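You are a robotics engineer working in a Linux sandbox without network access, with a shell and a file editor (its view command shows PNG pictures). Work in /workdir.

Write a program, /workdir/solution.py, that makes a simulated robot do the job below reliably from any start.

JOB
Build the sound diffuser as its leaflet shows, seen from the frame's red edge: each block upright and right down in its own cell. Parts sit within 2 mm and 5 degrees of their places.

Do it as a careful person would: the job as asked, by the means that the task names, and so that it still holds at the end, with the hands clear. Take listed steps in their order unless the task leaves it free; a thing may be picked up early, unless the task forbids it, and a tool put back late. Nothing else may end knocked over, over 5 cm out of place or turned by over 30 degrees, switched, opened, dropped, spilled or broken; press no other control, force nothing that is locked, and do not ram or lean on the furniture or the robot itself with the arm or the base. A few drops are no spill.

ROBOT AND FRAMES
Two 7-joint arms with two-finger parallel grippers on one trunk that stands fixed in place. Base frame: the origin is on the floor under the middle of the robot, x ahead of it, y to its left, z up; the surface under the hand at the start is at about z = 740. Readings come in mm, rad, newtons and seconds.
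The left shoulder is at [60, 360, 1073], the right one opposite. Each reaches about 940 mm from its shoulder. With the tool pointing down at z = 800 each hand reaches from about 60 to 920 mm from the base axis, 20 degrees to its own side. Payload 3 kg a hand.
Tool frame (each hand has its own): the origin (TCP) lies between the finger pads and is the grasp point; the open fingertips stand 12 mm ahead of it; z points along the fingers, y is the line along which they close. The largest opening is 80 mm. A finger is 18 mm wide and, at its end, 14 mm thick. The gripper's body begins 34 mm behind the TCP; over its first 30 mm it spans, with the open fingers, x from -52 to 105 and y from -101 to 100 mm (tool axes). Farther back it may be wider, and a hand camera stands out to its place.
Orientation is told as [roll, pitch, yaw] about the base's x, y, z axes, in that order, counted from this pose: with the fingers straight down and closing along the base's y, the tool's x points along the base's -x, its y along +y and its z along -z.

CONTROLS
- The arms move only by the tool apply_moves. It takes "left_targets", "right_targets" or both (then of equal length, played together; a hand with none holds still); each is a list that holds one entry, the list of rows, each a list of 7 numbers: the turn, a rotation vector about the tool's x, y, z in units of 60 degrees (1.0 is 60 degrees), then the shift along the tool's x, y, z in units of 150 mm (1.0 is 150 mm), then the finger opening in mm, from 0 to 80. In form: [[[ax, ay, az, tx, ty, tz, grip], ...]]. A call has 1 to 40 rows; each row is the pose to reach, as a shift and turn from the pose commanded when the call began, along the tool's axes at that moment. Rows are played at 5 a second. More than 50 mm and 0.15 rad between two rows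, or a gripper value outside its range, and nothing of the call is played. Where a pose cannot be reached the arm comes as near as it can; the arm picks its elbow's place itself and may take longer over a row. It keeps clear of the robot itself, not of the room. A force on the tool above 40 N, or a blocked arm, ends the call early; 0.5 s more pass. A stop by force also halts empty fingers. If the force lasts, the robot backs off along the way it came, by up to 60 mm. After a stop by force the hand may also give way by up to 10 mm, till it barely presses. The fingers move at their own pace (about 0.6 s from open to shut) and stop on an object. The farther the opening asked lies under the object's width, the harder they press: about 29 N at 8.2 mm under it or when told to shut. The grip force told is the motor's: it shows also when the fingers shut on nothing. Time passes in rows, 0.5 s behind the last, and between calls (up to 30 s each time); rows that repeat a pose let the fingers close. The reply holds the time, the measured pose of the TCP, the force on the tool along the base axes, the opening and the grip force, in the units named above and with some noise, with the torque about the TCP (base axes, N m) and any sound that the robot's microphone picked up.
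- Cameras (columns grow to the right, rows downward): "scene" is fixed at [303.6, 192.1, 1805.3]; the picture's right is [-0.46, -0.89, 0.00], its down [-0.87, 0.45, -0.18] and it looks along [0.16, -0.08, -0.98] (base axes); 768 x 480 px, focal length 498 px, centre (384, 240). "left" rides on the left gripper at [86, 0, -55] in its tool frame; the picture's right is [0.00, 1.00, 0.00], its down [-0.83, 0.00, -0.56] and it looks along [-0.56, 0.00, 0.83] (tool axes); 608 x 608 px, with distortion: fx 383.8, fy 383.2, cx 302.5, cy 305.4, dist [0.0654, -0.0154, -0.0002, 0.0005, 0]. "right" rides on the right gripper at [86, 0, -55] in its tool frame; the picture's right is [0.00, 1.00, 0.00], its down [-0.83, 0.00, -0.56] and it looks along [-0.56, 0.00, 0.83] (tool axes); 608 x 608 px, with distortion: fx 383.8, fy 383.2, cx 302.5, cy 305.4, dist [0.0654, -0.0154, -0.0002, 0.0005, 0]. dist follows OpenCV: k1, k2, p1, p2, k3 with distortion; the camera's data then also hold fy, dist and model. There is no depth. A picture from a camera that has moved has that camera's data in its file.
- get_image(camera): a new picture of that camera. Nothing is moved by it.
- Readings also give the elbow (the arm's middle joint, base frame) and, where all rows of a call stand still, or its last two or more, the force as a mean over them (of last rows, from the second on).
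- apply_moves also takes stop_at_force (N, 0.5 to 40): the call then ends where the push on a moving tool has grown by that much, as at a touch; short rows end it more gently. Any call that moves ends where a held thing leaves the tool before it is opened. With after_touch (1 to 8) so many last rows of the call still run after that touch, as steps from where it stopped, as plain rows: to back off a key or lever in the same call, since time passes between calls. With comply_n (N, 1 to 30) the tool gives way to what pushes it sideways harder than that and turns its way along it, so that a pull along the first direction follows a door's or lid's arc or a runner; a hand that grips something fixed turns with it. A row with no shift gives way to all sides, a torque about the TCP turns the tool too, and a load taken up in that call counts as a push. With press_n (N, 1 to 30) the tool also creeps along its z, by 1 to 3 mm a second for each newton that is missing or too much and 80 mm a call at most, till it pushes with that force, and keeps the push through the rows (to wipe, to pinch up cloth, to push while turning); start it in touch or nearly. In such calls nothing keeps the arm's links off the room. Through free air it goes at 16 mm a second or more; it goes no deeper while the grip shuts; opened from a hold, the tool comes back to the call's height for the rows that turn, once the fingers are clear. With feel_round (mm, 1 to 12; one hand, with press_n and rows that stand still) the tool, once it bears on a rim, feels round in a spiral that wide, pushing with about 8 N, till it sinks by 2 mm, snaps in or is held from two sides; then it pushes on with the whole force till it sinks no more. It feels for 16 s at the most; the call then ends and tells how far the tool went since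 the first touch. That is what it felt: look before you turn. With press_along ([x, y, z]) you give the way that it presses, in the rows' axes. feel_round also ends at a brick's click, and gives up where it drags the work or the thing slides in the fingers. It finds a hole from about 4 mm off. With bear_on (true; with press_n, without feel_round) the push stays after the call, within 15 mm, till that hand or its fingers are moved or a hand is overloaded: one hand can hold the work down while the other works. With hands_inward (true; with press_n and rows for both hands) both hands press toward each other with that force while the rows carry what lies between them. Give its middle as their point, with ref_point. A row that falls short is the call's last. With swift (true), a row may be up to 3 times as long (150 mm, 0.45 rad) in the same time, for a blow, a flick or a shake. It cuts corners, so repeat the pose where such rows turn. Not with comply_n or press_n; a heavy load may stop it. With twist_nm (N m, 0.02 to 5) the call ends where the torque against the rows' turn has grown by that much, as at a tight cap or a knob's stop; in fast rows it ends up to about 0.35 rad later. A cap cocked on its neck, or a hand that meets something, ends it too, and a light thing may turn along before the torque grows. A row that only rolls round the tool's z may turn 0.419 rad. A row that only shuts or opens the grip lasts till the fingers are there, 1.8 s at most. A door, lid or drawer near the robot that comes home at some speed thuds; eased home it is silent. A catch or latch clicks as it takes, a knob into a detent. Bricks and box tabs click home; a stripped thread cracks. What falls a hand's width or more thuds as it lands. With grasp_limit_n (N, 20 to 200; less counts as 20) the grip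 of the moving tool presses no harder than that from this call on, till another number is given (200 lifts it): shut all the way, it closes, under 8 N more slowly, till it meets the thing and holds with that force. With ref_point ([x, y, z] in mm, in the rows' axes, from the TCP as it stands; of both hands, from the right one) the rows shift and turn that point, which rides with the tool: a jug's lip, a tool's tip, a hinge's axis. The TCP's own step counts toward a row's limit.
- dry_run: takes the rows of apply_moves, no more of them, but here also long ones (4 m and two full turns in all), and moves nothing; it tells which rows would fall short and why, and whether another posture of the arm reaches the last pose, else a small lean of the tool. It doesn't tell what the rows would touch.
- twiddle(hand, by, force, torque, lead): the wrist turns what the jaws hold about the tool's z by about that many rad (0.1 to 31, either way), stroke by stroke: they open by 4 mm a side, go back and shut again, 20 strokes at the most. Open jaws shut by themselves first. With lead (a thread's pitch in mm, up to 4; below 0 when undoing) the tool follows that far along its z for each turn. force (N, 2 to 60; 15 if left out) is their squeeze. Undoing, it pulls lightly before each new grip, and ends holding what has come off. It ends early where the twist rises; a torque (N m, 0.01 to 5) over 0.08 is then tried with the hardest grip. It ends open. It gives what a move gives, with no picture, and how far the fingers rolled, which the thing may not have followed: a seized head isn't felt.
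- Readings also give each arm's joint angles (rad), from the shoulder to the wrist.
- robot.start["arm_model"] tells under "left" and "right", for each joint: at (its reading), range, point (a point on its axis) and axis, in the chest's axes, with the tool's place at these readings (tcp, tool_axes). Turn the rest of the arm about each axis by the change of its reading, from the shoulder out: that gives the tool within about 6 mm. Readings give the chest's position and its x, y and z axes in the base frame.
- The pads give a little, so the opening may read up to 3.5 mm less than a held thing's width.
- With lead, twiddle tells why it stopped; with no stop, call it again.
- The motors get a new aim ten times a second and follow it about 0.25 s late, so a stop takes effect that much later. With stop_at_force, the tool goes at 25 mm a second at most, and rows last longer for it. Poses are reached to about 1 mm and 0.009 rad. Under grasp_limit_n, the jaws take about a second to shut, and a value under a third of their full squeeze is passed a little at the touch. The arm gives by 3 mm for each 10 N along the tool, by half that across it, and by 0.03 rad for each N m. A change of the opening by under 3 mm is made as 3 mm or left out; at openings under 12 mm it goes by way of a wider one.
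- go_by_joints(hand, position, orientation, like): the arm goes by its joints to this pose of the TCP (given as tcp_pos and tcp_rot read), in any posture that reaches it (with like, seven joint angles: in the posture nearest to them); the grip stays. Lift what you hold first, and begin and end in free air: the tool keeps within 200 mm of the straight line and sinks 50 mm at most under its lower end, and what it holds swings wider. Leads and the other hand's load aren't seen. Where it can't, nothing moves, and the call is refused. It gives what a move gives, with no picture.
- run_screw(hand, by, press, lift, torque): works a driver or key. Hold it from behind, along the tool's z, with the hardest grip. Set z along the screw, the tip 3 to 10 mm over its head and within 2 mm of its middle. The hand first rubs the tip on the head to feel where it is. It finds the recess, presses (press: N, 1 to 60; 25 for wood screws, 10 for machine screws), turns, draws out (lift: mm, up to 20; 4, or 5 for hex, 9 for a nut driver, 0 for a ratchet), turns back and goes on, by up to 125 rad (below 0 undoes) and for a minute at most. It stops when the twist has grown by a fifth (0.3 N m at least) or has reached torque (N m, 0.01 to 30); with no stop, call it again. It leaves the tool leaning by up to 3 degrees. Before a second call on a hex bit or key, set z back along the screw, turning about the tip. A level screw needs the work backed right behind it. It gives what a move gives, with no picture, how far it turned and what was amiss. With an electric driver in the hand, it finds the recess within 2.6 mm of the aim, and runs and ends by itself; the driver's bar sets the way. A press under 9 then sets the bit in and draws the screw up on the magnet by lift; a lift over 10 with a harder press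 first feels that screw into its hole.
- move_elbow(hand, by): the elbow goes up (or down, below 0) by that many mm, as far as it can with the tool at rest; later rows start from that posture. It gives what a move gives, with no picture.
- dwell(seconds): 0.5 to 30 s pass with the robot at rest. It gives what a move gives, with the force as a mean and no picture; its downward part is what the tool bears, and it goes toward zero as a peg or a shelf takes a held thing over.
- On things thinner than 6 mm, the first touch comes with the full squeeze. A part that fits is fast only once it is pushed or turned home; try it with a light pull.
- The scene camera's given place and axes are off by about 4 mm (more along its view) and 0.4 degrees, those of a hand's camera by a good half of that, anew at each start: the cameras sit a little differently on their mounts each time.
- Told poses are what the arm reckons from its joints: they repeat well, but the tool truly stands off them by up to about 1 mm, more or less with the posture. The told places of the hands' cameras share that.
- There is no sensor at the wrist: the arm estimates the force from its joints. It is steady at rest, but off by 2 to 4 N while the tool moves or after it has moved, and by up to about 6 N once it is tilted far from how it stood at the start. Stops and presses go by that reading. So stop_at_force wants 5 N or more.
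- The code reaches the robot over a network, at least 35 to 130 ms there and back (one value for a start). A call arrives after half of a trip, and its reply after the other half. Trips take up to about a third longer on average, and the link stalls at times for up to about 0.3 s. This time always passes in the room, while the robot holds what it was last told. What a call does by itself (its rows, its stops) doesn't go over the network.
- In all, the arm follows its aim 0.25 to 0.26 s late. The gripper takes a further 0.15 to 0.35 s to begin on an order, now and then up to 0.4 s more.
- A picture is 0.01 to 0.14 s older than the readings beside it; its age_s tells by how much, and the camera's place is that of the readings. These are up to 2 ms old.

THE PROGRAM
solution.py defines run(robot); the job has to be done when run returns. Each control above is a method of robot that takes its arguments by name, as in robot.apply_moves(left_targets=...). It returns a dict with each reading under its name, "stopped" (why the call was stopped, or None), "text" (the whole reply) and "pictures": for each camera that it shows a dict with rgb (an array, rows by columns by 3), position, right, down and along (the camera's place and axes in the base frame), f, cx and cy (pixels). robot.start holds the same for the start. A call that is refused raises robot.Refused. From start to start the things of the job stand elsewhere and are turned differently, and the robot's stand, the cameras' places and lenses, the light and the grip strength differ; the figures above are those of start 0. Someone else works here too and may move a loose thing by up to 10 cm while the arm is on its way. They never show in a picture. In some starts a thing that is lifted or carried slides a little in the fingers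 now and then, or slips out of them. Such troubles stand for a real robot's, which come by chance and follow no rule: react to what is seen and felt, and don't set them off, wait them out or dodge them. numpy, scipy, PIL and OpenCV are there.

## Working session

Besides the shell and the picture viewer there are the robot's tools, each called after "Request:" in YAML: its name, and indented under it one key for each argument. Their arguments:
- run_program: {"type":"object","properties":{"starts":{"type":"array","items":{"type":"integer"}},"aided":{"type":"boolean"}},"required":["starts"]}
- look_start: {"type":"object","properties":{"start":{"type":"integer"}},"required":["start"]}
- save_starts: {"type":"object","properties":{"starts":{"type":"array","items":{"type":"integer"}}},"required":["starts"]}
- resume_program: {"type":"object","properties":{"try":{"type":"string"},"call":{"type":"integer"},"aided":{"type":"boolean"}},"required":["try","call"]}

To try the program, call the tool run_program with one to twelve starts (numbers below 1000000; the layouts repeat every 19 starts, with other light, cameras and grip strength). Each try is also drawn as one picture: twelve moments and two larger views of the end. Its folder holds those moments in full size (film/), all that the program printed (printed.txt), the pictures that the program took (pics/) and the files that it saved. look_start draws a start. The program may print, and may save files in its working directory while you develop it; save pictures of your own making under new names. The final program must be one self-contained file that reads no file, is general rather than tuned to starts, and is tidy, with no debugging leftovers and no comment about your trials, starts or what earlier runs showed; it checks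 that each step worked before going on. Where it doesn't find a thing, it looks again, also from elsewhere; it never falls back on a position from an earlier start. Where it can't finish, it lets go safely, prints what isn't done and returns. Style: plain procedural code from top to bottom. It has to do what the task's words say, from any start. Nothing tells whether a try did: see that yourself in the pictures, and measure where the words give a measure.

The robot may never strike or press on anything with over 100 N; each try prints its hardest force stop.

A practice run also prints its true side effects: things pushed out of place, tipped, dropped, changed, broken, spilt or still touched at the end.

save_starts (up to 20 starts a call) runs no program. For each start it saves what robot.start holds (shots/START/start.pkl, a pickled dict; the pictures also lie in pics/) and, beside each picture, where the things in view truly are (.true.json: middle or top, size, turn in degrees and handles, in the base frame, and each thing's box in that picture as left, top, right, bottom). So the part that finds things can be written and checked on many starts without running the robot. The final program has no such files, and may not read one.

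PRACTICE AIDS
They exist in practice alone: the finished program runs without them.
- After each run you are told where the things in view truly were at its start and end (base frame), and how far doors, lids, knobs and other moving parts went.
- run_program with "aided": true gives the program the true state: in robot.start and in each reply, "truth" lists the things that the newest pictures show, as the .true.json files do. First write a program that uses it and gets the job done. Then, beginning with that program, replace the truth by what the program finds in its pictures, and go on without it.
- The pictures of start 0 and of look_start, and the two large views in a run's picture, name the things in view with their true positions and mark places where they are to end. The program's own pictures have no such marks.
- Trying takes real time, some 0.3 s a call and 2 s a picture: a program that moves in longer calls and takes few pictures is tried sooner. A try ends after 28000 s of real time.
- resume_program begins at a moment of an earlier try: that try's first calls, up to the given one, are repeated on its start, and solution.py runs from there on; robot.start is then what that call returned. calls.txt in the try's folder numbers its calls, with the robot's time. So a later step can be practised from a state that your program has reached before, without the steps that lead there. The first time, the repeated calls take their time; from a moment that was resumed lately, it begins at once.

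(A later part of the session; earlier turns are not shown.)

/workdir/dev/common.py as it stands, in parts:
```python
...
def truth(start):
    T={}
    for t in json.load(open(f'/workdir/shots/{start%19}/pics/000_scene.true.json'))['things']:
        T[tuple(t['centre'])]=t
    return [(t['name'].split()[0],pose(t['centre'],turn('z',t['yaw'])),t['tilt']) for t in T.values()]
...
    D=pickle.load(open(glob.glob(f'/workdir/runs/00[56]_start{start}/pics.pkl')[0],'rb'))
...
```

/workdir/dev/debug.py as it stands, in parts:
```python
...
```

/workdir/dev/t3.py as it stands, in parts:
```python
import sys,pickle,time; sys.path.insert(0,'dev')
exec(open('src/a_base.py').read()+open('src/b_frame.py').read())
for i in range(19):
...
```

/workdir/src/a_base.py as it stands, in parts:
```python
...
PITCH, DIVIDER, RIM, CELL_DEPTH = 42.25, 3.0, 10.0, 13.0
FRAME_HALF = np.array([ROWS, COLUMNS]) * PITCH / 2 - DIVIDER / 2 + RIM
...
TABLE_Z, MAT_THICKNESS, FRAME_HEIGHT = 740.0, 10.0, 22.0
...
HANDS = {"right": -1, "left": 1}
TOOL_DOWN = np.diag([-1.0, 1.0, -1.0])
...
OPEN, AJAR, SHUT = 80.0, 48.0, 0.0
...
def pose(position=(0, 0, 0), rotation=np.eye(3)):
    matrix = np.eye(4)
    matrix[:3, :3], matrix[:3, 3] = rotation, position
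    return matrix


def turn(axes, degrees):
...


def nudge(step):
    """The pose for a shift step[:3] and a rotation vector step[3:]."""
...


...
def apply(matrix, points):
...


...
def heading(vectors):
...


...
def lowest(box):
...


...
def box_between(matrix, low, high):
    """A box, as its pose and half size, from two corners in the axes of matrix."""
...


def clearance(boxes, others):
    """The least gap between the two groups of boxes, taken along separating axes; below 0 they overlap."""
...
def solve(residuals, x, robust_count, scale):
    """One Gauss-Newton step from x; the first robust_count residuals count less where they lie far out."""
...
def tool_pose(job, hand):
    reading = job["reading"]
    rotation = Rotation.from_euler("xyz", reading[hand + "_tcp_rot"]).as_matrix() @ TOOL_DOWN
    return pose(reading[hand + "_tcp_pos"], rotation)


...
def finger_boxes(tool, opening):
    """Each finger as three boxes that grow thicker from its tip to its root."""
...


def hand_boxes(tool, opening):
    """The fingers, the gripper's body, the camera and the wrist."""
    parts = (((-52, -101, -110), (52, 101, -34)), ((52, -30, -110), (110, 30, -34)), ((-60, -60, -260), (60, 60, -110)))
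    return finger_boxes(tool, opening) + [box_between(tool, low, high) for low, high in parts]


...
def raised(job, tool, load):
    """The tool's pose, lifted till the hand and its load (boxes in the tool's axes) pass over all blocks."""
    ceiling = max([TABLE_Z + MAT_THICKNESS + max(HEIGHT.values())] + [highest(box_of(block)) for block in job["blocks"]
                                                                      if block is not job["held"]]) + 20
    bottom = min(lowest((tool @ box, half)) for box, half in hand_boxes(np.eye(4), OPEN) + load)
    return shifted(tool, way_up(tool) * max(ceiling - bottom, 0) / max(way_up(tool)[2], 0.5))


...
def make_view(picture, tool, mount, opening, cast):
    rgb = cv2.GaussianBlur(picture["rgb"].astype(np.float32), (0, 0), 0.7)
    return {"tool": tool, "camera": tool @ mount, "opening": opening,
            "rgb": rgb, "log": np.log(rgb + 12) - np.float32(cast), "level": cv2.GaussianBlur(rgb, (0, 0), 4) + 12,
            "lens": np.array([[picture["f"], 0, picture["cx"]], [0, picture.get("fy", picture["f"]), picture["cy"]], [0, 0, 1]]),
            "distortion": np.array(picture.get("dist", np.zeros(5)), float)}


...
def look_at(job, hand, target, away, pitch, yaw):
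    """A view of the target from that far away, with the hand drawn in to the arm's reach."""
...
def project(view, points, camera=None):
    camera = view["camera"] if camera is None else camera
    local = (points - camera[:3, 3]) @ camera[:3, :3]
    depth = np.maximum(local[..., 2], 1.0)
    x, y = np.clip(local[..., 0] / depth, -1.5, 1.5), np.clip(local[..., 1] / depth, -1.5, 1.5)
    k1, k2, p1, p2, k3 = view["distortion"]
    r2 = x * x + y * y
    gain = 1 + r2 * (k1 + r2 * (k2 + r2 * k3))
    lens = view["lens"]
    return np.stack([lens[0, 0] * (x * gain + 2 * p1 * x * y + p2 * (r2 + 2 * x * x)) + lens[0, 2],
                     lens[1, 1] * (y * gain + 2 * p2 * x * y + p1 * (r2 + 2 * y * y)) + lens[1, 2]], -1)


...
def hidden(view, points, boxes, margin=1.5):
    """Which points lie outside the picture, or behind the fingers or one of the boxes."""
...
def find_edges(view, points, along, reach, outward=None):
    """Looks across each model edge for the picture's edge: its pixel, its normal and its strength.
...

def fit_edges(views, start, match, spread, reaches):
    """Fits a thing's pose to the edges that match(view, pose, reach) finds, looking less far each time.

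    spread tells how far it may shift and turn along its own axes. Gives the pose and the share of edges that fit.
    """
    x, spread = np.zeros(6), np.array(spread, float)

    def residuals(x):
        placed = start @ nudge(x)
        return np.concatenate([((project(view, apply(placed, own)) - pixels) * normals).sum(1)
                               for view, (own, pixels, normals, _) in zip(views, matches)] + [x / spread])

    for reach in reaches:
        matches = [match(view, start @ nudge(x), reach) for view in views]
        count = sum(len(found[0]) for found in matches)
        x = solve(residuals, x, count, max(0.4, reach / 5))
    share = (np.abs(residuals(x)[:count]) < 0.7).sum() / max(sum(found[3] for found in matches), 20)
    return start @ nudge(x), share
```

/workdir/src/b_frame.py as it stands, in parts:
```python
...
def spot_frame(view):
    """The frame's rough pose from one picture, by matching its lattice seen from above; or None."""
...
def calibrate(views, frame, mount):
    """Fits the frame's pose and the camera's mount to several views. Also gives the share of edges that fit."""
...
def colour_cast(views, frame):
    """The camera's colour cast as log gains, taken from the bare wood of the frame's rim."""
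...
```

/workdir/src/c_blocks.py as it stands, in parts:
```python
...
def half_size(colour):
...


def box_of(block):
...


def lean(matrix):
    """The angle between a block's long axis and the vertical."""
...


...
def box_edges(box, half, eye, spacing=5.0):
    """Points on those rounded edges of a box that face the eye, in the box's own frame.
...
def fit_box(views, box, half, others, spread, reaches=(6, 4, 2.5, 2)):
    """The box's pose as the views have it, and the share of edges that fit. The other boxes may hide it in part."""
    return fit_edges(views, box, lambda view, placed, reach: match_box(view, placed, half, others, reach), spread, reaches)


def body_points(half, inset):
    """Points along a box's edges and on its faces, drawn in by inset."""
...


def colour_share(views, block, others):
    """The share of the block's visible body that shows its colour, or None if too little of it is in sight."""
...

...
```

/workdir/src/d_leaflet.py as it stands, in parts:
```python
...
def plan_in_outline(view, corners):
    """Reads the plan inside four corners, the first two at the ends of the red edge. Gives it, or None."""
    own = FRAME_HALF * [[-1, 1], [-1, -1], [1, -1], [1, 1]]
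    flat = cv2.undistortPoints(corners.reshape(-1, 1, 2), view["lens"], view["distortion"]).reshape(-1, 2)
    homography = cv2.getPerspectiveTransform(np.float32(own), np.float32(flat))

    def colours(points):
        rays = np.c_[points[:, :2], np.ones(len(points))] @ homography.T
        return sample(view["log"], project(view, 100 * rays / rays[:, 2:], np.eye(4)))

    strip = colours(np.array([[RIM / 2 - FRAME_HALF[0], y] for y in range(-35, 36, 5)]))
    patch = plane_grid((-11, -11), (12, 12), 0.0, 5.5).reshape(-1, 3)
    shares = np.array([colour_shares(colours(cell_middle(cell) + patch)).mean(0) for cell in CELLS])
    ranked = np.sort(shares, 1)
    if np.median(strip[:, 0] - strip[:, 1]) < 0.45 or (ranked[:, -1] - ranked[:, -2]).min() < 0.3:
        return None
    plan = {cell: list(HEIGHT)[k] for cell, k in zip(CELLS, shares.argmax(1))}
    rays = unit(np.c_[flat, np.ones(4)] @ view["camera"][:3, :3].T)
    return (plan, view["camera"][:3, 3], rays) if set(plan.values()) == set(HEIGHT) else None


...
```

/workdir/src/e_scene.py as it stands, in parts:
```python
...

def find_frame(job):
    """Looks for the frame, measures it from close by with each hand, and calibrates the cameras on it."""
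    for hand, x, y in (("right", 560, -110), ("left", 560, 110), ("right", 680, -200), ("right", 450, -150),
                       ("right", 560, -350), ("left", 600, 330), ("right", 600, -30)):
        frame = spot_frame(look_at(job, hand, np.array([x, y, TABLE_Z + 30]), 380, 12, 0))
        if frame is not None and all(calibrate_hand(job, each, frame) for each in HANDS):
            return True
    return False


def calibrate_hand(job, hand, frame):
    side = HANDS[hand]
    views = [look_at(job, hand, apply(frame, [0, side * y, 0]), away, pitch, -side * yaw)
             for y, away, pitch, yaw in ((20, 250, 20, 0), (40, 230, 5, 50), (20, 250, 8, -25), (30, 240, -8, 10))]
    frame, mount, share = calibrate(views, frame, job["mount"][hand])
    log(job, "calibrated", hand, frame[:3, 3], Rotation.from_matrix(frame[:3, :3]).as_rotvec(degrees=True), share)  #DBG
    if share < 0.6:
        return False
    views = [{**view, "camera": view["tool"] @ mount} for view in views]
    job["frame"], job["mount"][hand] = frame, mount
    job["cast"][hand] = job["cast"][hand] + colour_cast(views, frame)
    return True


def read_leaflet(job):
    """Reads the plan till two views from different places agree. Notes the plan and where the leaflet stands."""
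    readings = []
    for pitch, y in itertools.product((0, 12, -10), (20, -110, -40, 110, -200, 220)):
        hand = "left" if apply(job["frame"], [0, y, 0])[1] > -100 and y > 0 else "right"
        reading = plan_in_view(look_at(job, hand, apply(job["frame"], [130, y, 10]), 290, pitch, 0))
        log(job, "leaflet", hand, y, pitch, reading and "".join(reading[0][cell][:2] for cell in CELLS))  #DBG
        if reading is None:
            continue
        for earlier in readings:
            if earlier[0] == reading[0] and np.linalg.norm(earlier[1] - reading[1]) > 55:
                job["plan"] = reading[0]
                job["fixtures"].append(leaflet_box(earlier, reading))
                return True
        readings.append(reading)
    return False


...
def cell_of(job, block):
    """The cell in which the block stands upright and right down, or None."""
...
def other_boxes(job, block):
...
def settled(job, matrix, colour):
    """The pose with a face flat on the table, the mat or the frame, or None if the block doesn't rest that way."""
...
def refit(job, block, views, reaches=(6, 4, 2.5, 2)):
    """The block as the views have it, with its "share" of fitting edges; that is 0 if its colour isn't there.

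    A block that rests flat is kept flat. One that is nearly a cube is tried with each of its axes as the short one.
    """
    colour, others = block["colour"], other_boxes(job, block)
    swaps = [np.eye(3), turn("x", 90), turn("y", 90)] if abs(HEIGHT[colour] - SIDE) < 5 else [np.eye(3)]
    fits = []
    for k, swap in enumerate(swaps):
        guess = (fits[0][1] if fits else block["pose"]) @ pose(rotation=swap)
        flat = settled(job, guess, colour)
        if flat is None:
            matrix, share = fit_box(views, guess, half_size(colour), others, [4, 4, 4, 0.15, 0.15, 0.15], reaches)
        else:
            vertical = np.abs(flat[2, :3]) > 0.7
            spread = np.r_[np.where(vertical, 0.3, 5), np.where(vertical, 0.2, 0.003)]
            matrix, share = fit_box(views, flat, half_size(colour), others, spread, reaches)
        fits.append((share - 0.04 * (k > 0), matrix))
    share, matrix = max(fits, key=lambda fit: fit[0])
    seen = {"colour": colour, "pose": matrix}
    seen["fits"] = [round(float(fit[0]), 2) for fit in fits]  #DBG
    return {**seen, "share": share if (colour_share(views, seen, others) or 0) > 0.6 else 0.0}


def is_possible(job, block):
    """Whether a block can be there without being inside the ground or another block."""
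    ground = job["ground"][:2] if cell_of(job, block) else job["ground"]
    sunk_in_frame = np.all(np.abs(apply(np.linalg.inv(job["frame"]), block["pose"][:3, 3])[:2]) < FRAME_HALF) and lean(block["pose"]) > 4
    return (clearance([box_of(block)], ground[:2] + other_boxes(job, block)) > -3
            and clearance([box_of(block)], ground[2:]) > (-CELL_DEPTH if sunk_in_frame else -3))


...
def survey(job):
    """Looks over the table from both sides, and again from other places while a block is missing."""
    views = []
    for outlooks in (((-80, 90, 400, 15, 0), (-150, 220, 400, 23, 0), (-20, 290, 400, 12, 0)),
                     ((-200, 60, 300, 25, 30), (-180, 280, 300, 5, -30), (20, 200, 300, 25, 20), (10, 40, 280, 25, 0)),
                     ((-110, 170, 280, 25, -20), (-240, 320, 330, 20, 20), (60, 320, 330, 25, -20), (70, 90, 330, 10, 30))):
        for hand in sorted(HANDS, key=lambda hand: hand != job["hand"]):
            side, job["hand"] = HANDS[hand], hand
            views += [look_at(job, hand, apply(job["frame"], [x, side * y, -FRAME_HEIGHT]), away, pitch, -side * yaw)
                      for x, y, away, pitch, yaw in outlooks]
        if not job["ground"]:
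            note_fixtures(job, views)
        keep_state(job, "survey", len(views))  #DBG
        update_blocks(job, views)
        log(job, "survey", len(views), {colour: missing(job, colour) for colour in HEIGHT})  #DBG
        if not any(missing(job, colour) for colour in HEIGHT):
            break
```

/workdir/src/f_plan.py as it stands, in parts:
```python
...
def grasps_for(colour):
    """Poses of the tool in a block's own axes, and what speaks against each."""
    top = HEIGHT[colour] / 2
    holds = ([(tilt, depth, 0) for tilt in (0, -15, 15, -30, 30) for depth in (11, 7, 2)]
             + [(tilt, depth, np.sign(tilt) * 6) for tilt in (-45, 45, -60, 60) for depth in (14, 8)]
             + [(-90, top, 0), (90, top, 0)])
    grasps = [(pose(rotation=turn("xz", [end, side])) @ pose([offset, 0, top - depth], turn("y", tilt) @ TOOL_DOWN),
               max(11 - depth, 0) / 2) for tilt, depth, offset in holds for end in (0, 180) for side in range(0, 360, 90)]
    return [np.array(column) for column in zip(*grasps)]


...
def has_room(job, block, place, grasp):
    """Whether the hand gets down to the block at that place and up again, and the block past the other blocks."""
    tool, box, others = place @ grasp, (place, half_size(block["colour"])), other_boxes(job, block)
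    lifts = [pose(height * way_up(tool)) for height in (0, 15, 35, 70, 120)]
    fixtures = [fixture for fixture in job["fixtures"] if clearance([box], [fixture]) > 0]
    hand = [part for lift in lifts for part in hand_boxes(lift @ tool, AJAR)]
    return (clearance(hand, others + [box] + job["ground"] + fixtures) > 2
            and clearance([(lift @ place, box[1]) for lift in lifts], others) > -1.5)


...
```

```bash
            job["failed"].append(goal @ grasp)
            goal = origin
            done, hold = set_down(job, hand, block, hold, goal)
        if not done and is_holding(job, hand):
            feel_to(job, hand, shifted(job["aim"][hand], -200 * UP))
        let_go(job, hand)
        block["pose"] = goal
        if not done:
            forget(job, block)
        elif look_again(job, hand, block):
            block["set aside"] = lean(block["pose"]) < 4
    else:
        let_go(job, hand)
E
cat > src/h_run.py <<'E'


# ---------------------------------------------------------------- the job

def build(job):
    """Does the leaflet's steps in their order. Gives the reason why it couldn't go on, or None."""
    if not find_frame(job):
        return "the frame wasn't found"
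    if not read_leaflet(job):
        return "the leaflet's plan couldn't be read"
    survey(job)
    for _ in range(4 * len(CELLS)):
        wanted = {job["plan"][cell] for cell in open_cells(job)}
        if not wanted:
            return None
        colour = next(colour for colour in HEIGHT if colour in wanted)
        transfer = next_transfer(job, colour)
        if transfer is None:
            survey(job)
            transfer = next_transfer(job, colour)
        if transfer is None:
            return f"no {colour} block was found that a hand can take and set in"
        log(job, "TRANSFER", transfer[0], show(transfer[1]), "grasp", transfer[2][:3, 3], "yaw", round(yaw_of(transfer[1]["pose"] @ transfer[2])), "tilt", round(lean(transfer[2])), "to", cell_of(job, {**transfer[1], "pose": transfer[3]}) or transfer[3][:3, 3], round(yaw_of(transfer[3] @ transfer[2])))  #DBG
        known = len(job["blocks"])
        transfer_block(job, *transfer)
        if len(job["blocks"]) < known:
            survey(job)
    return "too many moves failed"


def run(robot):
    job = {"robot": robot, "reading": robot.start, "hand": "left", "held": None, "plan": {},
           "blocks": [], "ground": [], "fixtures": [], "failed": []}
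    job["shoulder"] = {hand: np.add(robot.start["chest position"], robot.start["arm_model"][hand]["point"][0]) for hand in HANDS}
    job["aim"] = {hand: tool_pose(job, hand) for hand in HANDS}
    job["grip"] = {hand: OPEN for hand in HANDS}
    job["mount"] = {hand: np.linalg.inv(job["aim"][hand]) @ camera_pose(robot.start["pictures"][hand]) for hand in HANDS}
    job["cast"] = {hand: np.zeros(3) for hand in HANDS}
    trouble = build(job)
    for hand in HANDS:
        park(job, hand)
    if trouble:
        print(f"Not finished: {trouble}. Cells still to fill, as (row from the red edge, column from the right):", open_cells(job))
    else:
        print("The diffuser is built.")
E
cat > dev/debug.py <<'E'


import pickle, time
np.set_printoptions(precision=1, suppress=True, linewidth=200)
def log(job, *words):
    with open("log.txt", "a") as f:
        print(f'{job["reading"]["time"]:6.1f} p{job.get("count",0):<3}', *[round(float(w), 2) if isinstance(w, float) else w for w in words], file=f)
def show(b):
    return f'{b["colour"]} {b["pose"][:3,3]} yaw {heading(b["pose"][:3,int(abs(b["pose"][2,0])>.7)])%90:.0f} lean {lean(b["pose"]):.0f} sh {b.get("share",0):.2f} {b.get("fits") if len(b.get("fits",[]))>1 else ""}'
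def keep_picture(job, hand, picture):
    job["count"] = job.get("count", 0) + 1
    small = {k: v for k, v in picture.items() if k != "rgb"}
    with open("views.pkl", "ab") as f:
        pickle.dump((job["count"], hand, small, tool_pose(job, hand), job["mount"][hand], job["reading"][hand + "_grip_width"], job["cast"][hand],
                     {k: v for k, v in job.items() if k not in ("robot", "reading")}), f)
def keep_state(job, tag, *more):
    with open("states.pkl", "ab") as f:
        pickle.dump((tag, job.get("count", 0), {k: v for k, v in job.items() if k not in ("robot", "reading")}, more), f)
E
cat > dev/build.sh <<'E'
#!/bin/bash
cd /workdir
if [ "$1" = final ]; then cat src/*.py | grep -v '#DBG$' > solution.py; else cat src/*.py dev/debug.py $1 > solution.py; fi
python3 -c "import ast;ast.parse(open('/workdir/solution.py').read())" && wc -l solution.py
E
chmod +x dev/build.sh; dev/build.sh
cat > dev/common.py <<'E'
import sys,pickle,time,glob,json,os
import numpy as np
src=''.join(open(f).read() for f in sorted(glob.glob('/workdir/src/*.py')))+open('/workdir/dev/debug.py').read()
exec(compile(src,'all','exec'))
np.set_printoptions(precision=2,suppress=True,linewidth=170)
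def log(job,*w): print(*w)
def keep_state(*a): pass
def truth(start):
    T={}
    for t in json.load(open(f'/workdir/shots/{start%19}/pics/000_scene.true.json'))['things']:
        T[tuple(t['centre'])]=t
    return [(t['name'].split()[0],pose(t['centre'],turn('z',t['yaw'])),t['tilt']) for t in T.values()]
def old(start,tags=('survey',)):
    D=pickle.load(open(glob.glob(f'/workdir/runs/00[56]_start{start}/pics.pkl')[0],'rb'))
    cast={h:colour_cast([make_view(p,tool,D[h][1],80,[0,0,0]) for tag,hh,p,tool,_ in D['pics'] if tag=='cal' and hh==h],D[h][0]) for h in HANDS}
    return D,[make_view(p,tool,D[h][1],80,cast[h]) for tag,h,p,tool,_ in D['pics'] if tag in tags]
def records(path):
    out=[]
    with open(path,'rb') as f:
        while True:
            try: out.append(pickle.load(f))
            except EOFError: return out
class Run:
    def __init__(s,name):
        s.dir=glob.glob(f'/workdir/runs/{name}')[0]; s.rec={r[0]:r for r in records(s.dir+'/views.pkl')}
        s.files=[f for f in sorted(glob.glob(s.dir+'/pics/*.png'),key=lambda f:int(os.path.basename(f).split('_')[0])) if not os.path.basename(f).startswith('000')]
        s.states=records(s.dir+'/states.pkl') if os.path.exists(s.dir+'/states.pkl') else []
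    def view(s,n):
        _,h,p,tool,mount,w,cast,_=s.rec[n]
        return make_view({**p,'rgb':cv2.imread(s.files[n-1])[:,:,::-1]},tool,mount,w,cast)
    def job(s,n): return s.rec[n][7]
def draw(v,blocks,gamma=.7):
    im=(255*(np.clip(v['rgb'],0,255)/255)**gamma).astype(np.uint8)[:,:,::-1].copy()
    for b in blocks:
        o,_,_=box_edges(*box_of(b),v['camera'][:3,3],2)
        for u in project(v,apply(b['pose'],o)): cv2.circle(im,tuple(np.round(u).astype(int).tolist()),0,(0,255,255),-1)
    return im
E
cat > dev/t11.py <<'E'
from common import *
class R:
    def dry_run(s,**k): return {'text':'every row is in reach'}
import common
common.make_room_for=lambda *a:None
for st in map(int,sys.argv[1:]):
    D,V=old(st); T=truth(st)
    job=dict(robot=R(),frame=D['right'][0],blocks=[],ground=[],fixtures=[],failed=[],held=None,hand='left',plan=dict(zip(CELLS,[{'bl':'blue','or':'orange','wh':'white','br':'brown'}[w] for w in 'bl or wh bl or br or br bl wh br or wh bl or br wh bl'.split()])),
      shoulder={h:np.array([60,s*360,1073.]) for h,s in HANDS.items()},aim={h:pose([330,s*450,1090],TOOL_DOWN) for h,s in HANDS.items()})
    t=time.time(); note_fixtures(job,V); common.log=lambda *a:None; update_blocks(job,V); common.log=lambda j,*w:print(*w)
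    print('==',st,time.time()-t,{c:missing(job,c) for c in HEIGHT})
    for b in job['blocks']:
        e=min(distance(b['pose'],p) for c,p,_ in T if c==b['colour'])
        if b['colour']=='white' or e>1.5 or b['share']<.7: print('  ',show(b),round(e,1))
    t=time.time()
    for n in range(30):
        wanted={job['plan'][c] for c in open_cells(job)}
        if not wanted: break
        colour=next(c for c in HEIGHT if c in wanted); tr=next_transfer(job,colour)
        if tr is None: print('STUCK',colour); break
        h,b,g,goal=tr; cell=cell_of(job,{**b,'pose':goal})
        print(f"{h[0]}:{colour[:2]}/{b['colour'][:2]} d{HEIGHT[b['colour']]/2-abs(g[2,3]):.0f} t{lean(g):.0f} y{yaw_of(b['pose']@g):.0f}>{yaw_of(goal@g):.0f} {cell or (goal[:3,3].round(),lean(goal).round())}",end=' | ')
        b['pose']=goal; b['set aside']=lean(goal)<4; job['hand']=h
    print(time.time()-t)
E
cd dev && python3 t11.py 0 9 1
```

```text
1137 solution.py
mat (np.float64(-230.0), np.float64(-318.0), np.float64(318.0))
== 0 5.041653633117676 {'white': 0, 'orange': 0, 'blue': 0, 'brown': 0}
   brown [ 611.11 -301.3   810.27] yaw 86 lean 0 sh 0.90  73.3
   orange [461.29 242.68 779.75] yaw 0 lean 0 sh 0.86  2.4
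   white [ 386.22 -227.5   768.48] yaw 90 lean 0 sh 0.82 [0.82, 0.54, 0.55] 0.7
   brown [604.64 155.78 810.59] yaw 37 lean 0 sh 0.81  86.5
   white [ 366.06 -119.57  768.61] yaw 5 lean 0 sh 0.73 [0.73, 0.55, 0.57] 0.8
   white [391.8   38.14 768.52] yaw 68 lean 0 sh 0.71 [0.71, 0.49, 0.53] 0.6
   white [ 657.82 -344.96  901.81] yaw 86 lean 39 sh 0.62 [0.57, 0.5, 0.62] 324.8
l:wh/wh d7 t0 y5>0 (1, 3) | l:wh/wh d2 t0 y-0>0 (0, 2) | r:wh/wh d7 t0 y68>90 (2, 4) | r:wh/wh d2 t30 y-4>90 (2, 0) | r:or/or d11 t0 y4>0 (0, 4) | r:or/or d11 t0 y-4>0 (0, 1) | r:or/or d11 t0 y0>0 (2, 2) | l:or/or d2 t0 y37>-90 (1, 0) | r:or/or d2 t15 y-5>90 (1, 5) | r:bl/bl d11 t0 y0>0 (2, 1) | r:bl/bl d11 t0 y-4>0 (1, 2) | r:bl/bl d2 t0 y-0>0 (0, 3) | r:bl/bl d2 t0 y3>0 (0, 0) | l:bl/bl d2 t0 y3>-90 (2, 5) | l:br/br d11 t0 y-3>0 (0, 5) | l:br/br d11 t0 y37>0 (1, 4) | r:br/br d11 t0 y1>0 (2, 3) | r:br/br d11 t0 y-4>0 (1, 1) | 1.4462494850158691
mat (np.float64(-230.0), np.float64(-318.0), np.float64(322.0))
== 9 6.796168804168701 {'white': 0, 'orange': 0, 'blue': 0, 'brown': 0}
   brown [ 711.21 -402.15  810.06] yaw 87 lean 0 sh 0.91  74.1
   orange [562.74 142.33 782.01] yaw 90 lean 0 sh 0.82  1.8
   blue [637.88 142.1  796.01] yaw 3 lean 0 sh 0.81  1.9
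   white [ 485.94 -328.11  768.12] yaw 89 lean 0 sh 0.76 [0.76, 0.5, 0.59] 0.2
   brown [712.79 142.07 809.91] yaw 87 lean 0 sh 0.76  1.8
   brown [706.56  45.37 810.19] yaw 28 lean 0 sh 0.75  96.7
   orange [562.46  68.72 781.91] yaw 86 lean 0 sh 0.65  1.6
   white [423.69 161.53 762.61] yaw 89 lean 22 sh 0.92 [0.92, 0.76, 0.52] 1.8
   white [ 461.33 -262.26  768.05] yaw 32 lean 0 sh 0.69 [0.69, 0.39, 0.47] 0.4
   orange [487.57  68.67 781.95] yaw 5 lean 0 sh 0.65  1.7
   white [488.96 -72.28 767.81] yaw 10 lean 0 sh 0.57 [0.57, 0.32, 0.38] 0.3
r:wh/wh d7 t0 y10>0 (1, 3) | r:wh/wh d7 t0 y-58>0 (0, 2) | r:wh/wh d2 t0 y-1>-90 (2, 0) | r:wh/wh d7 t0 y-1>90 (2, 4) | r:or/or d11 t0 y5>0 (2, 2) | r:or/or d11 t0 y-26>-90 (1, 0) | r:or/or d11 t0 y-0>0 (0, 4) | r:or/or d2 t0 y3>0 (0, 1) | r:or/or d2 t15 y-4>90 (1, 5) | r:bl/bl d11 t0 y-0>0 (0, 0) | r:bl/bl d11 t0 y-4>0 (1, 2) | r:bl/bl d2 t0 y3>0 (2, 1) | r:bl/bl d2 t0 y-2>0 (0, 3) | l:bl/bl d2 t0 y3>-90 (2, 5) | l:br/br d11 t0 y-3>0 (0, 5) | r:br/br d11 t0 y1>0 (2, 3) | r:br/br d11 t0 y-3>0 (1, 1) | l:br/br d11 t0 y28>0 (1, 4) | 1.2575747966766357
mat (np.float64(-230.0), np.float64(-318.0), np.float64(318.0))
== 1 2.7253260612487793 {'white': 0, 'orange': 0, 'blue': 0, 'brown': 0}
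   white [457.73 135.33 769.05] yaw 34 lean 0 sh 0.94 [0.94, 0.69, 0.5] 1.1
   blue [ 637.   -451.07  796.89] yaw 4 lean 0 sh 0.88  1.6
   brown [ 711.97 -450.86  810.73] yaw 86 lean 0 sh 0.84  72.9
   brown [ 711.2  -376.73  810.89] yaw 1 lean 0 sh 0.81  1.6
   white [479.9  -99.53 768.88] yaw 31 lean 0 sh 0.80 [0.8, 0.57, 0.53] 1.0
   orange [ 497.05 -463.42  782.98] yaw 14 lean 0 sh 0.80  1.5
   white [ 486.02 -377.66  768.88] yaw 90 lean 0 sh 0.78 [0.78, 0.6, 0.5] 0.9
   brown [710.31  18.72 811.01] yaw 3 lean 0 sh 0.75  73.3
   white [ 486.19 -294.34  768.81] yaw 4 lean 0 sh 0.71 [0.71, 0.51, 0.54] 1.1
   blue [635.65  92.39 796.95] yaw 3 lean 0 sh 0.67  1.1
r:wh/wh d7 t0 y-59>0 (1, 3) | r:wh/wh d7 t0 y-86>0 (0, 2) | r:wh/wh d2 t0 y-0>-90 (2, 0) | r:wh/or d11 t0 y4>0 (array([ 476., -113.,  783.]), np.float64(0.0)) | r:wh/or d2 t0 y-1>0 (array([475., -13., 783.]), np.float64(0.0)) | l:wh/br d11 t0 y3>0 (array([475.,  62., 811.]), np.float64(0.0)) | STUCK white
1.3544468879699707
```

```bash
cd /workdir/dev && cat > t12.py <<'E'
from common import *
def diag(v,b,others,size=60,zoom=4):
    box,half=box_of(b)
    own,along,outline=box_edges(box,half,v['camera'][:3,3]); s=~hidden(v,apply(box,own),others)
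    c=project(v,box[:3,3])
    im=(255*(np.clip(v['rgb'],0,255)/255)**.8).astype(np.uint8)[:,:,::-1]
    M=np.float32([[zoom,0,-zoom*(c[0]-size/2)],[0,zoom,-zoom*(c[1]-size/2)]])
    im=cv2.warpAffine(im,M,(int(size*zoom),int(size*zoom)),flags=cv2.INTER_CUBIC)
    if s.sum():
        pix,n,st=find_edges(v,apply(box,own[s]),along[s]@box[:3,:3].T,2); p=project(v,apply(box,own[s]))
        r=((p-pix)*n).sum(1)*np.where(outline[s],1,.5)*np.minimum(st/.15,1)
        for u,k,e in zip(p,st,r):
            cv2.circle(im,tuple(((u-c+size/2)*zoom).round().astype(int).tolist()),1,(255,0,0) if k<=.05 else (0,255,0) if abs(e)<.7 else (0,0,255),-1)
    return im
if __name__=='__main__':
    rows=[]
    for st,p in ((9,(489,-72)),(9,(461,-262)),(0,(301,287)),(0,(392,38))):
        D,V=old(st); T=truth(st)
        c,P,tilt=min(T,key=lambda t:np.linalg.norm(t[1][:2,3]-p))
        job=dict(frame=D['right'][0],blocks=[dict(colour=c,pose=q) for c,q,_ in T if q is not P])
        b=refit(job,dict(colour=c,pose=P),V); print(show(b),colour_share(V,b,[]))
        rows.append(np.hstack([diag(v,b,other_boxes(job,None),70,3.4) for v in V]))
    cv2.imwrite('../tmp/a.png',np.vstack(rows))
E
python3 t12.py
```

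```text
white [489.08 -72.27 767.8 ] yaw 10 lean 0 sh 0.55 [0.55, 0.38, 0.41] 0.9976477
white [ 461.32 -262.24  768.05] yaw 32 lean 0 sh 0.69 [0.69, 0.45, 0.4] 0.99038714
white [301.15 287.22 759.59] yaw 81 lean 90 sh 0.77 [0.67, 0.77, 0.59] 0.94784427
white [391.81  38.14 768.52] yaw 68 lean 0 sh 0.72 [0.72, 0.49, 0.55] 0.99965906
```

View /workdir/tmp/a.png

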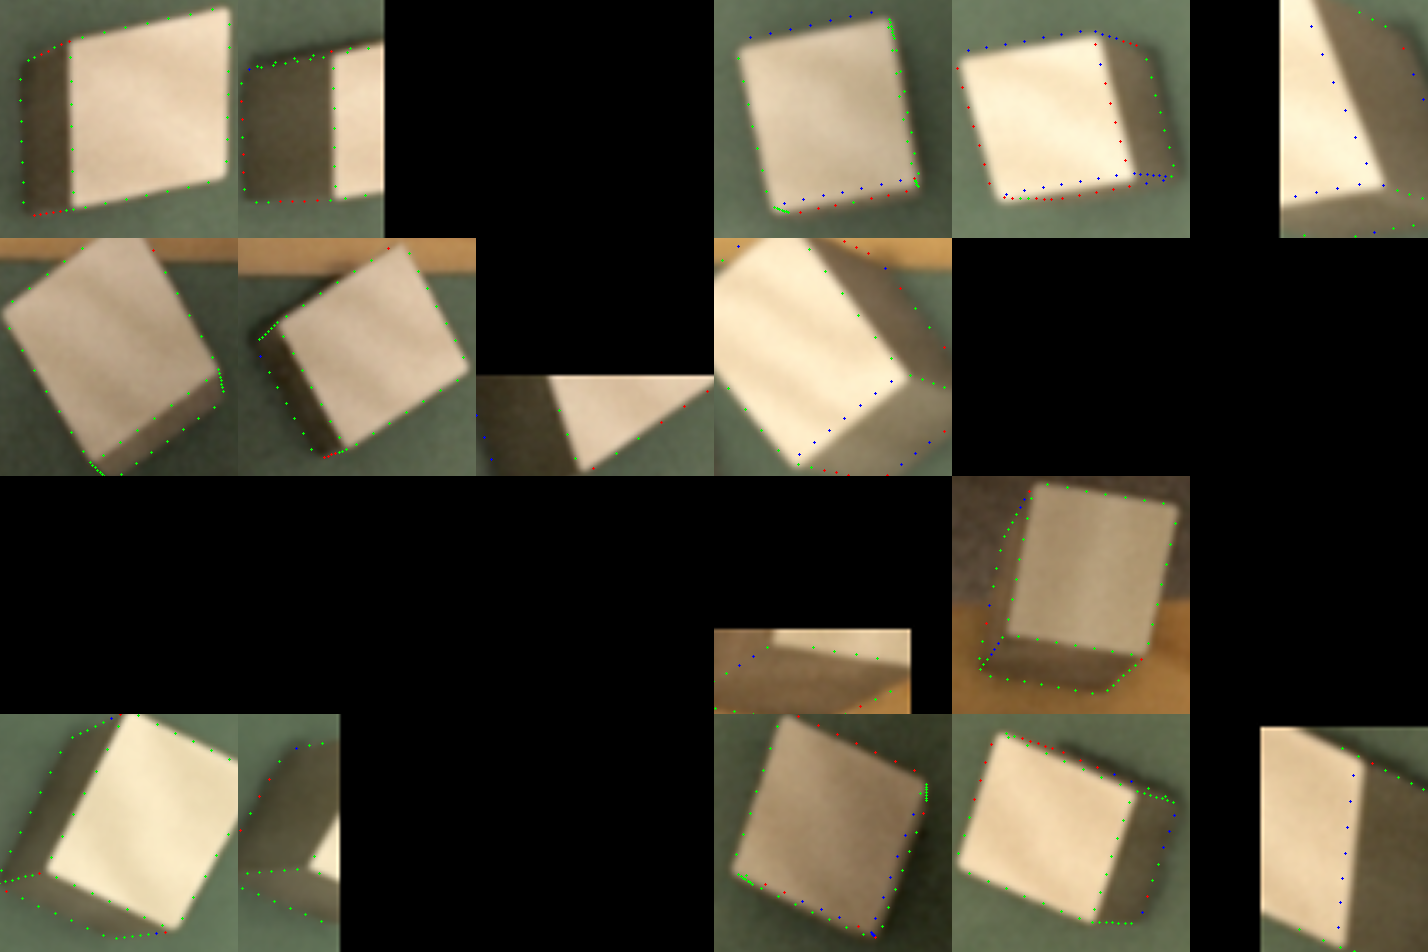

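```bash
cd /workdir/dev && cat ../runs/005_start*/printed.txt ../runs/006_start*/printed.txt; cat > t13.py <<'E'
from common import *
for st in (0,1,9,13,7):
    D,V=old(st); T=truth(st); o=[]
    for v in V:
        E=[]
        for i,(c,p,t) in enumerate(T):
            if t: continue
            b,sh=fit_box([v],p,half_size(c),[(q,half_size(cc)) for cc,q,_ in T if q is not p],[5,5,.1,.001,.001,.1])
            if sh>.7: E.append(b[:3,3]-p[:3,3])
        o.append(f'{np.median(E,0)[:2].round(1)}{len(E)}')
    print(st,*o)
E
python3 t13.py
```

```text
right [565.92 -29.45 772.61] [ 0.03 -0.06  0.14] [ 84.75   0.4  -53.11] 0.96
left [566.3  -29.44 772.56] [0.   0.01 0.  ] [ 86.48   2.17 -56.52] 0.96
right [ 665.91 -179.49  773.07] [ 0.03 -0.02  0.22] [ 84.38  -2.39 -56.74] 0.95
left [ 666.42 -179.67  772.73] [ 0.03 -0.01  0.02] [ 85.35  -1.34 -56.22] 0.94
right [ 615.91 -129.57  771.83] [-0.   -0.04  0.12] [ 84.09   0.84 -56.57] 0.95
left [ 615.63 -130.45  773.05] [-0.03  0.02 -0.11] [ 86.21  -0.09 -54.83] 0.97
right [ 566.16 -129.43  772.84] [ 0.01 -0.05 -0.02] [ 84.85   0.65 -52.24] 0.96
left [ 566.2  -129.73  772.14] [ 0.   -0.04 -0.03] [ 84.52   2.15 -56.07] 0.95
right [ 665.93 -130.16  772.16] [-0.03 -0.01  0.02] [ 88.23   0.14 -59.27] 0.96
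left [ 667.09 -130.32  772.1 ] [ 0.01 -0.1  -0.18] [ 87.28   1.7  -53.97] 0.96
0 [0.2 0.8]11 [0.  0.5]8 [-0.2  0.5]7 [ 0.4 -0.3]11 [0.1 0.5]7 [0.3 0.8]6
1 [1.2 0.8]11 [0.5 0.9]8 [0.1 0.6]8 [-0.2  0.8]11 [-0.2  0.4]7 [0.1 0.6]8
9 [ 0.4 -0.2]11 [ 0.1 -0.2]8 [ 0.2 -0.1]6 [1.7 0. ]11 [1.6 0.3]7 [1. 1.]6
13 [0.1 0.6]11 [-0.2 -0.4]7 [ 0.  -0.1]7 [ 0.1 -0.5]12 [ 0.2 -0.7]8 [ 0.1 -0.5]8
7 [0.4 0.2]11 [0.4 0.2]8 [0.2 0.3]8 [-0.2  0.2]12 [-0.1  0.3]7 [-0.1  0.3]7
```

```bash
cd /workdir && python3 - <<'E'
def sub(f,a,b,n=1):
    s=open(f).read(); assert s.count(a)>=1,(f,a); open(f,'w').write(s.replace(a,b))
s=open('src/a_base.py').read()
s=s[:s.index('def fit_edges(')]+'''def fit_edges(views, start, match, spread, reaches):
    """Fits a thing's pose to the edges that match(view, pose, reach) finds, looking less far each time.

    spread tells how far it may shift and turn along its own axes; several views may be a pixel or two off
    against each other. Gives the pose and the share of edges that fit.
    """
    spread = np.r_[spread, [0.5 if len(views) > 1 else 0.001] * (2 * len(views))]
    x = np.zeros(len(spread))

    def offset_views(x):
        return [{**view, "centre": view["centre"] + offset} for view, offset in zip(views, x[6:].reshape(-1, 2))]

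    def residuals(x):
        placed = start @ nudge(x[:6])
        return np.concatenate([((project(view, apply(placed, own)) - pixels) * normals).sum(1)
                               for view, (own, pixels, normals, _) in zip(offset_views(x), matches)] + [x / spread])

    for reach in reaches:
        matches = [match(view, start @ nudge(x[:6]), reach) for view in offset_views(x)]
        count = sum(len(found[0]) for found in matches)
        x = solve(residuals, x, count, max(0.4, reach / 5))
    share = (np.abs(residuals(x)[:count]) < 0.7).sum() / max(sum(found[3] for found in matches), 20)
    return start @ nudge(x[:6]), share
'''
open('src/a_base.py','w').write(s)
sub('src/a_base.py','''            "lens": np.array([[picture["f"], 0, picture["cx"]], [0, picture.get("fy", picture["f"]), picture["cy"]], [0, 0, 1]]),
''','''            "focal": np.array([picture["f"], picture.get("fy", picture["f"])]), "centre": np.array([picture["cx"], picture["cy"]]),
''')
sub('src/a_base.py','''    lens = view["lens"]
    return np.stack([lens[0, 0] * (x * gain + 2 * p1 * x * y + p2 * (r2 + 2 * x * x)) + lens[0, 2],
                     lens[1, 1] * (y * gain + 2 * p2 * x * y + p1 * (r2 + 2 * y * y)) + lens[1, 2]], -1)
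''','''    return view["centre"] + view["focal"] * np.stack([x * gain + 2 * p1 * x * y + p2 * (r2 + 2 * x * x),
                                                      y * gain + 2 * p2 * x * y + p1 * (r2 + 2 * y * y)], -1)
''')
sub('src/a_base.py','''    reading = job["reading"]
    rotation = Rotation.from_euler("xyz", reading[hand + "_tcp_rot"]).as_matrix() @ TOOL_DOWN
    return pose(reading[hand + "_tcp_pos"], rotation)
''','''    """The tool's pose as read, corrected so that both arms have the frame at the same place."""
    reading = job["reading"]
    rotation = Rotation.from_euler("xyz", reading[hand + "_tcp_rot"]).as_matrix() @ TOOL_DOWN
    return job["correction"][hand] @ pose(reading[hand + "_tcp_pos"], rotation)
''')
sub('src/d_leaflet.py','''    flat = cv2.undistortPoints(corners.reshape(-1, 1, 2), view["lens"], view["distortion"]).reshape(-1, 2)
''','''    flat = cv2.undistortPoints(((corners - view["centre"]) / view["focal"])[:, None], np.eye(3), view["distortion"])[:, 0]
''')
sub('src/c_blocks.py','''    return fit_edges(views, box,''','''    views = [view for view in views if not hidden(view, apply(box, body_points(half, 0)), others).all()]
    return fit_edges(views, box,''')
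s=open('src/e_scene.py').read()
a=s.index('def find_frame('); b=s.index('def read_leaflet(')
s=s[:a]+'''def calibrate_hand(job, hand, frame):
    """Looks at the frame from close by and calibrates the hand's camera on it. Gives the frame's pose, or None."""
    side = HANDS[hand]
    views = [look_at(job, hand, apply(frame, [0, side * y, 0]), away, pitch, -side * yaw)
             for y, away, pitch, yaw in ((20, 250, 20, 0), (40, 230, 5, 50), (20, 250, 8, -25), (30, 240, -8, 10))]
    frame, mount, share = calibrate(views, frame, job["mount"][hand])
    log(job, "calibrated", hand, frame[:3, 3], Rotation.from_matrix(frame[:3, :3]).as_rotvec(degrees=True), share)  #DBG
    if share < 0.6:
        return None
    job["mount"][hand] = mount
    job["cast"][hand] = job["cast"][hand] + colour_cast([{**view, "camera": view["tool"] @ mount} for view in views], frame)
    return frame


def find_frame(job):
    """Looks for the frame from one place after another and measures it with each hand. Tells whether that worked."""
    for hand, x, y in (("right", 560, -110), ("left", 560, 110), ("right", 680, -200), ("right", 450, -150),
                       ("right", 560, -350), ("left", 600, 330), ("right", 600, -30)):
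        rough = spot_frame(look_at(job, hand, np.array([x, y, TABLE_Z + 30]), 380, 12, 0))
        frames = [None] if rough is None else [calibrate_hand(job, each, rough) for each in HANDS]
        if all(frame is not None for frame in frames):
            job["frame"] = pose((frames[0][:3, 3] + frames[1][:3, 3]) / 2, turn("z", heading(frames[0][:3, 0] + frames[1][:3, 0])))
            for each, frame in zip(HANDS, frames):
                job["correction"][each] = job["frame"] @ np.linalg.inv(frame)
                job["aim"][each] = job["correction"][each] @ job["aim"][each]
            return True
    return False


'''+s[b:]
open('src/e_scene.py','w').write(s)
sub('src/e_scene.py','''    """Whether a block can be there without being inside the ground or another block."""
    ground = job["ground"][:2] if cell_of(job, block) else job["ground"]
    sunk_in_frame = np.all(np.abs(apply(np.linalg.inv(job["frame"]), block["pose"][:3, 3])[:2]) < FRAME_HALF) and lean(block["pose"]) > 4
    return (clearance([box_of(block)], ground[:2] + other_boxes(job, block)) > -3
            and clearance([box_of(block)], ground[2:]) > (-CELL_DEPTH if sunk_in_frame else -3))
''','''    """Whether the block rests on something without being inside it. A leaning one may dip into the frame's cells."""
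    *floors, frame = job["ground"]
    to_solids, to_frame = clearance([box_of(block)], floors + other_boxes(job, block)), clearance([box_of(block)], [frame])
    may_dip = cell_of(job, block) is not None or settled(job, block["pose"], block["colour"]) is None
    return to_solids > -3 and to_frame > -3 - CELL_DEPTH * may_dip and min(to_solids, to_frame) < 4
''')
sub('src/e_scene.py','((-80, 90, 400, 15, 0)','((-120, 90, 400, 18, 0)')
sub('src/f_plan.py','for tilt in (0, -15, 15, -30, 30)','for tilt in (0, -8, 8, -15, 15, -30, 30)')
sub('src/f_plan.py','max(11 - depth, 0) / 2)','max(11 - depth, 0) ** 2 / 10)')
sub('src/f_plan.py','''    hand = [part for lift in lifts for part in hand_boxes(lift @ tool, AJAR)]
    return (clearance(hand, others + [box] + job["ground"] + fixtures) > 2
''','''    fingers = [part for lift in lifts for part in finger_boxes(lift @ tool, AJAR)]
    body = [part for lift in lifts for part in body_boxes(lift @ tool)]
    return (clearance(fingers + body, others + [box] + job["ground"]) > 2 and clearance(body, fixtures) > 2
''')
sub('src/a_base.py','''def hand_boxes(tool, opening):
    """The fingers, the gripper's body, the camera and the wrist."""''','''def body_boxes(tool):
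    """The gripper's body, the camera and the wrist."""''')
sub('src/a_base.py','return finger_boxes(tool, opening) + [box_between(tool, low, high) for low, high in parts]','return [box_between(tool, low, high) for low, high in parts]')
sub('src/a_base.py','''    bottom = min(lowest((tool @ box, half)) for box, half in hand_boxes(np.eye(4), OPEN) + load)
''','''    bottom = min(map(lowest, finger_boxes(tool, OPEN) + body_boxes(tool) + [(tool @ box, half) for box, half in load]))
''')
sub('src/h_run.py','''    job["aim"] =''','''    job["correction"] = {hand: np.eye(4) for hand in HANDS}
    job["aim"] =''')
sub('dev/common.py',"return D,[make_view(p,tool,","return D,[make_view(p,D['right'][0]@np.linalg.inv(D[h][0])@tool,")
E
cd dev && python3 t11.py 0 9 1 7 | cut -c1-900
```

```text
mat (np.float64(-230.0), np.float64(-318.0), np.float64(318.0))
== 0 3.981323003768921 {'white': 1, 'orange': 0, 'blue': 0, 'brown': 0}
   brown [ 610.98 -301.2   810.36] yaw 87 lean 0 sh 0.94  73.2
   brown [611.31 242.9  808.1 ] yaw 87 lean 0 sh 0.94  2.1
   orange [460.29 242.45 779.83] yaw 0 lean 0 sh 0.87  2.3
   brown [604.17 155.75 810.47] yaw 36 lean 0 sh 0.84  86.5
   white [ 386.2  -227.46  768.51] yaw 90 lean 0 sh 0.84 [0.84, 0.67, 0.54] 0.8
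   white [ 366.19 -119.73  768.64] yaw 5 lean 0 sh 0.82 [0.82, 0.58, 0.63] 0.7
   white [391.57  38.1  768.48] yaw 67 lean 0 sh 0.80 [0.8, 0.56, 0.62] 0.6
l:wh/wh d7 t0 y5>0 (0, 2) | r:wh/wh d7 t0 y67>0 (1, 3) | l:wh/wh d2 t0 y-0>-90 (2, 0) | STUCK white
0.2374556064605713
mat (np.float64(-230.0), np.float64(-318.0), np.float64(318.0))
== 9 4.025217771530151 {'white': 0, 'orange': 0, 'blue': 0, 'brown': 0}
   brown [ 711.25 -402.11  810.03] yaw 87 lean 0 sh 0.94  74.1
   white [ 461.3  -262.2   768.01] yaw 32 lean 0 sh 0.85 [0.85, 0.5, 0.6] 0.4
   brown [705.65  45.31 809.85] yaw 27 lean 0 sh 0.83  96.8
   white [ 486.06 -328.09  768.12] yaw 90 lean 0 sh 0.80 [0.8, 0.56, 0.67] 0.2
   white [489.11 -72.15 767.85] yaw 10 lean 0 sh 0.74 [0.74, 0.5, 0.54] 0.2
   white [421.63 160.57 763.56] yaw 89 lean 22 sh 0.86 [0.82, 0.61, 0.86] 0.8
r:wh/wh d7 t0 y10>0 (1, 3) | r:wh/wh d7 t0 y-58>0 (0, 2) | r:wh/wh d7 t0 y-0>90 (2, 4) | r:wh/wh d2 t0 y-0>-90 (2, 0) | r:or/or d11 t0 y4>0 (2, 2) | r:or/or d11 t0 y-26>-90 (1, 0) | r:or/or d11 t8 y-4>0 (0, 4) | r:or/or d11 t0 y-0>0 (0, 1) | r:or/or d2 t0 y3>0 (array([ 476., -113.,  782.]), np.float64(0.0)) | r:or/or d2 t15 y0>90 (1, 5) | r:bl/bl d11 t0 y-0>0 (2, 1) | r:bl/bl d11 t0 y-4>0 (1, 2) | r:bl/bl d11 t8 y3>0 (0, 0) | r:bl/bl d7 t8 y-0>0 (0, 3) | r:bl/bl d7 t8 y3>90 (2, 5) | r:br/br d11 t0 y1>0 (2, 3) | r:br/br d11 t0 y-3>0 (1, 1) | l:br/br d11 t0 y-3>0 (0, 5) | l:br/br d11 t0 y27>0 (1, 4) | 1.8081367015838623
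mat (np.float64(-230.0), np.float64(-318.0), np.float64(318.0))
== 1 1.8429651260375977 {'white': 0, 'orange': 0, 'blue': 0, 'brown': 0}
   brown [710.4   93.19 808.57] yaw 87 lean 0 sh 0.96  2.0
   white [456.12 134.92 769.08] yaw 34 lean 0 sh 0.95 [0.95, 0.77, 0.63] 2.2
   blue [ 636.74 -451.05  796.94] yaw 4 lean 0 sh 0.93  1.5
   brown [ 711.64 -450.75  810.85] yaw 87 lean 0 sh 0.93  72.8
   blue [634.67  18.91 797.02] yaw 1 lean 0 sh 0.93  1.9
   brown [ 711.32 -376.81  810.89] yaw 1 lean 0 sh 0.93  1.5
   blue [ 561.94 -451.26  796.95] yaw 1 lean 0 sh 0.91  1.5
   brown [709.76  19.1  810.92] yaw 3 lean 0 sh 0.91  72.9
   orange [559.75  18.54 783.06] yaw 86 lean 0 sh 0.87  1.7
   orange [579.09 136.91 782.93] yaw 89 lean 0 sh 0.86  2.3
   white [479.41 -99.89 769.01] yaw 31 lean 0 sh 0.84 [0.84, 0.6, 0.64] 1.2
   white [ 486.15 -294.54  768.95] yaw 4 lean 0 sh 0.84 [0.84, 0.64, 0.63] 1.1
   blue [634.38  92.59 796.96] yaw 3 lean 0 sh 0.83  2.0
   orange [484.69  18.14 783.06] yaw 4 lean 0 sh 0.81  1.7
   white [ 486.34 -377.58  768.95] yaw 90 lean 0 sh 0.77 [0.77, 0.69, 0.56] 1.1
r:wh/wh d7 t0 y-59>0 (1, 3) | r:wh/wh d7 t0 y-86>0 (0, 2) | r:wh/wh d7 t8 y34>0 (2, 4) | r:wh/wh d2 t0 y-0>-90 (2, 0) | r:or/or d11 t0 y4>0 (2, 2) | r:or/or d11 t8 y-4>0 (0, 4) | r:or/or d7 t8 y-1>90 (1, 5) | r:or/or d7 t8 y15>-90 (1, 0) | r:or/or d2 t0 y3>0 (0, 1) | r:bl/bl d11 t0 y1>0 (0, 0) | r:bl/bl d11 t0 y1>0 (0, 3) | r:bl/bl d11 t0 y-4>0 (1, 2) | r:bl/bl d11 t8 y3>0 (2, 5) | r:bl/bl d11 t8 y4>0 (2, 1) | r:br/br d11 t0 y1>0 (2, 3) | r:br/br d11 t0 y-3>0 (1, 1) | l:br/br d11 t0 y-3>0 (0, 5) | r:br/br d11 t8 y3>0 (1, 4) | 1.5450971126556396
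mat (np.float64(-230.0), np.float64(-318.0), np.float64(318.0))
== 7 1.836275339126587 {'white': 0, 'orange': 0, 'blue': 0, 'brown': 0}
   brown [ 611.1  -401.87  810.69] yaw 86 lean 0 sh 0.93  73.9
   brown [611.86 142.95 808.54] yaw 87 lean 0 sh 0.90  1.9
   brown [611.03  68.59 810.54] yaw 3 lean 0 sh 0.90  73.4
   white [ 386.31 -244.71  768.66] yaw 4 lean 0 sh 0.86 [0.86, 0.72, 0.56] 0.8
   white [385.91 -14.62 768.71] yaw 90 lean 0 sh 0.83 [0.83, 0.57, 0.61] 0.8
   white [364.87 154.73 768.96] yaw 63 lean 2 sh 0.82 [0.82, 0.59, 0.66] 1.2
   white [ 386.3  -327.71  768.73] yaw 90 lean 0 sh 0.73 [0.73, 0.58, 0.65] 0.8
l:wh/wh d7 t8 y4>-0 (0, 2) | r:wh/wh d7 t0 y90>-0 (1, 3) | r:wh/wh d7 t15 y-27>90 (2, 4) | r:wh/wh d2 t0 y-0>-90 (2, 0) | r:or/or d11 t0 y3>-0 (2, 2) | r:or/or d11 t8 y-4>-0 (0, 4) | r:or/or d11 t8 y-45>-0 (0, 1) | r:or/or d11 t8 y-0>90 (1, 5) | r:or/or d2 t0 y-37>-90 (1, 0) | r:bl/bl d11 t0 y0>-0 (2, 1) | r:bl/bl d11 t0 y-4>-0 (1, 2) | r:bl/bl d11 t8 y3>-0 (0, 0) | r:bl/bl d11 t8 y3>-0 (2, 5) | r:bl/bl d11 t8 y-7>-0 (0, 3) | r:br/br d11 t0 y1>-0 (2, 3) | r:br/br d11 t0 y3>-0 (1, 4) | r:br/br d11 t0 y-4>-0 (1, 1) | l:br/br d11 t0 y-3>-0 (0, 5) | 1.5719070434570312
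```

```bash
cd /workdir && sed -i 's/spread = np.r_\[np.where(vertical, 0.3, 5), np.where(vertical, 0.2, 0.003)\]/spread = np.r_[np.where(vertical, 0.05, 5), np.where(vertical, 0.2, 0.001)]/' src/e_scene.py && dev/build.sh
```

```text
1150 solution.py
```

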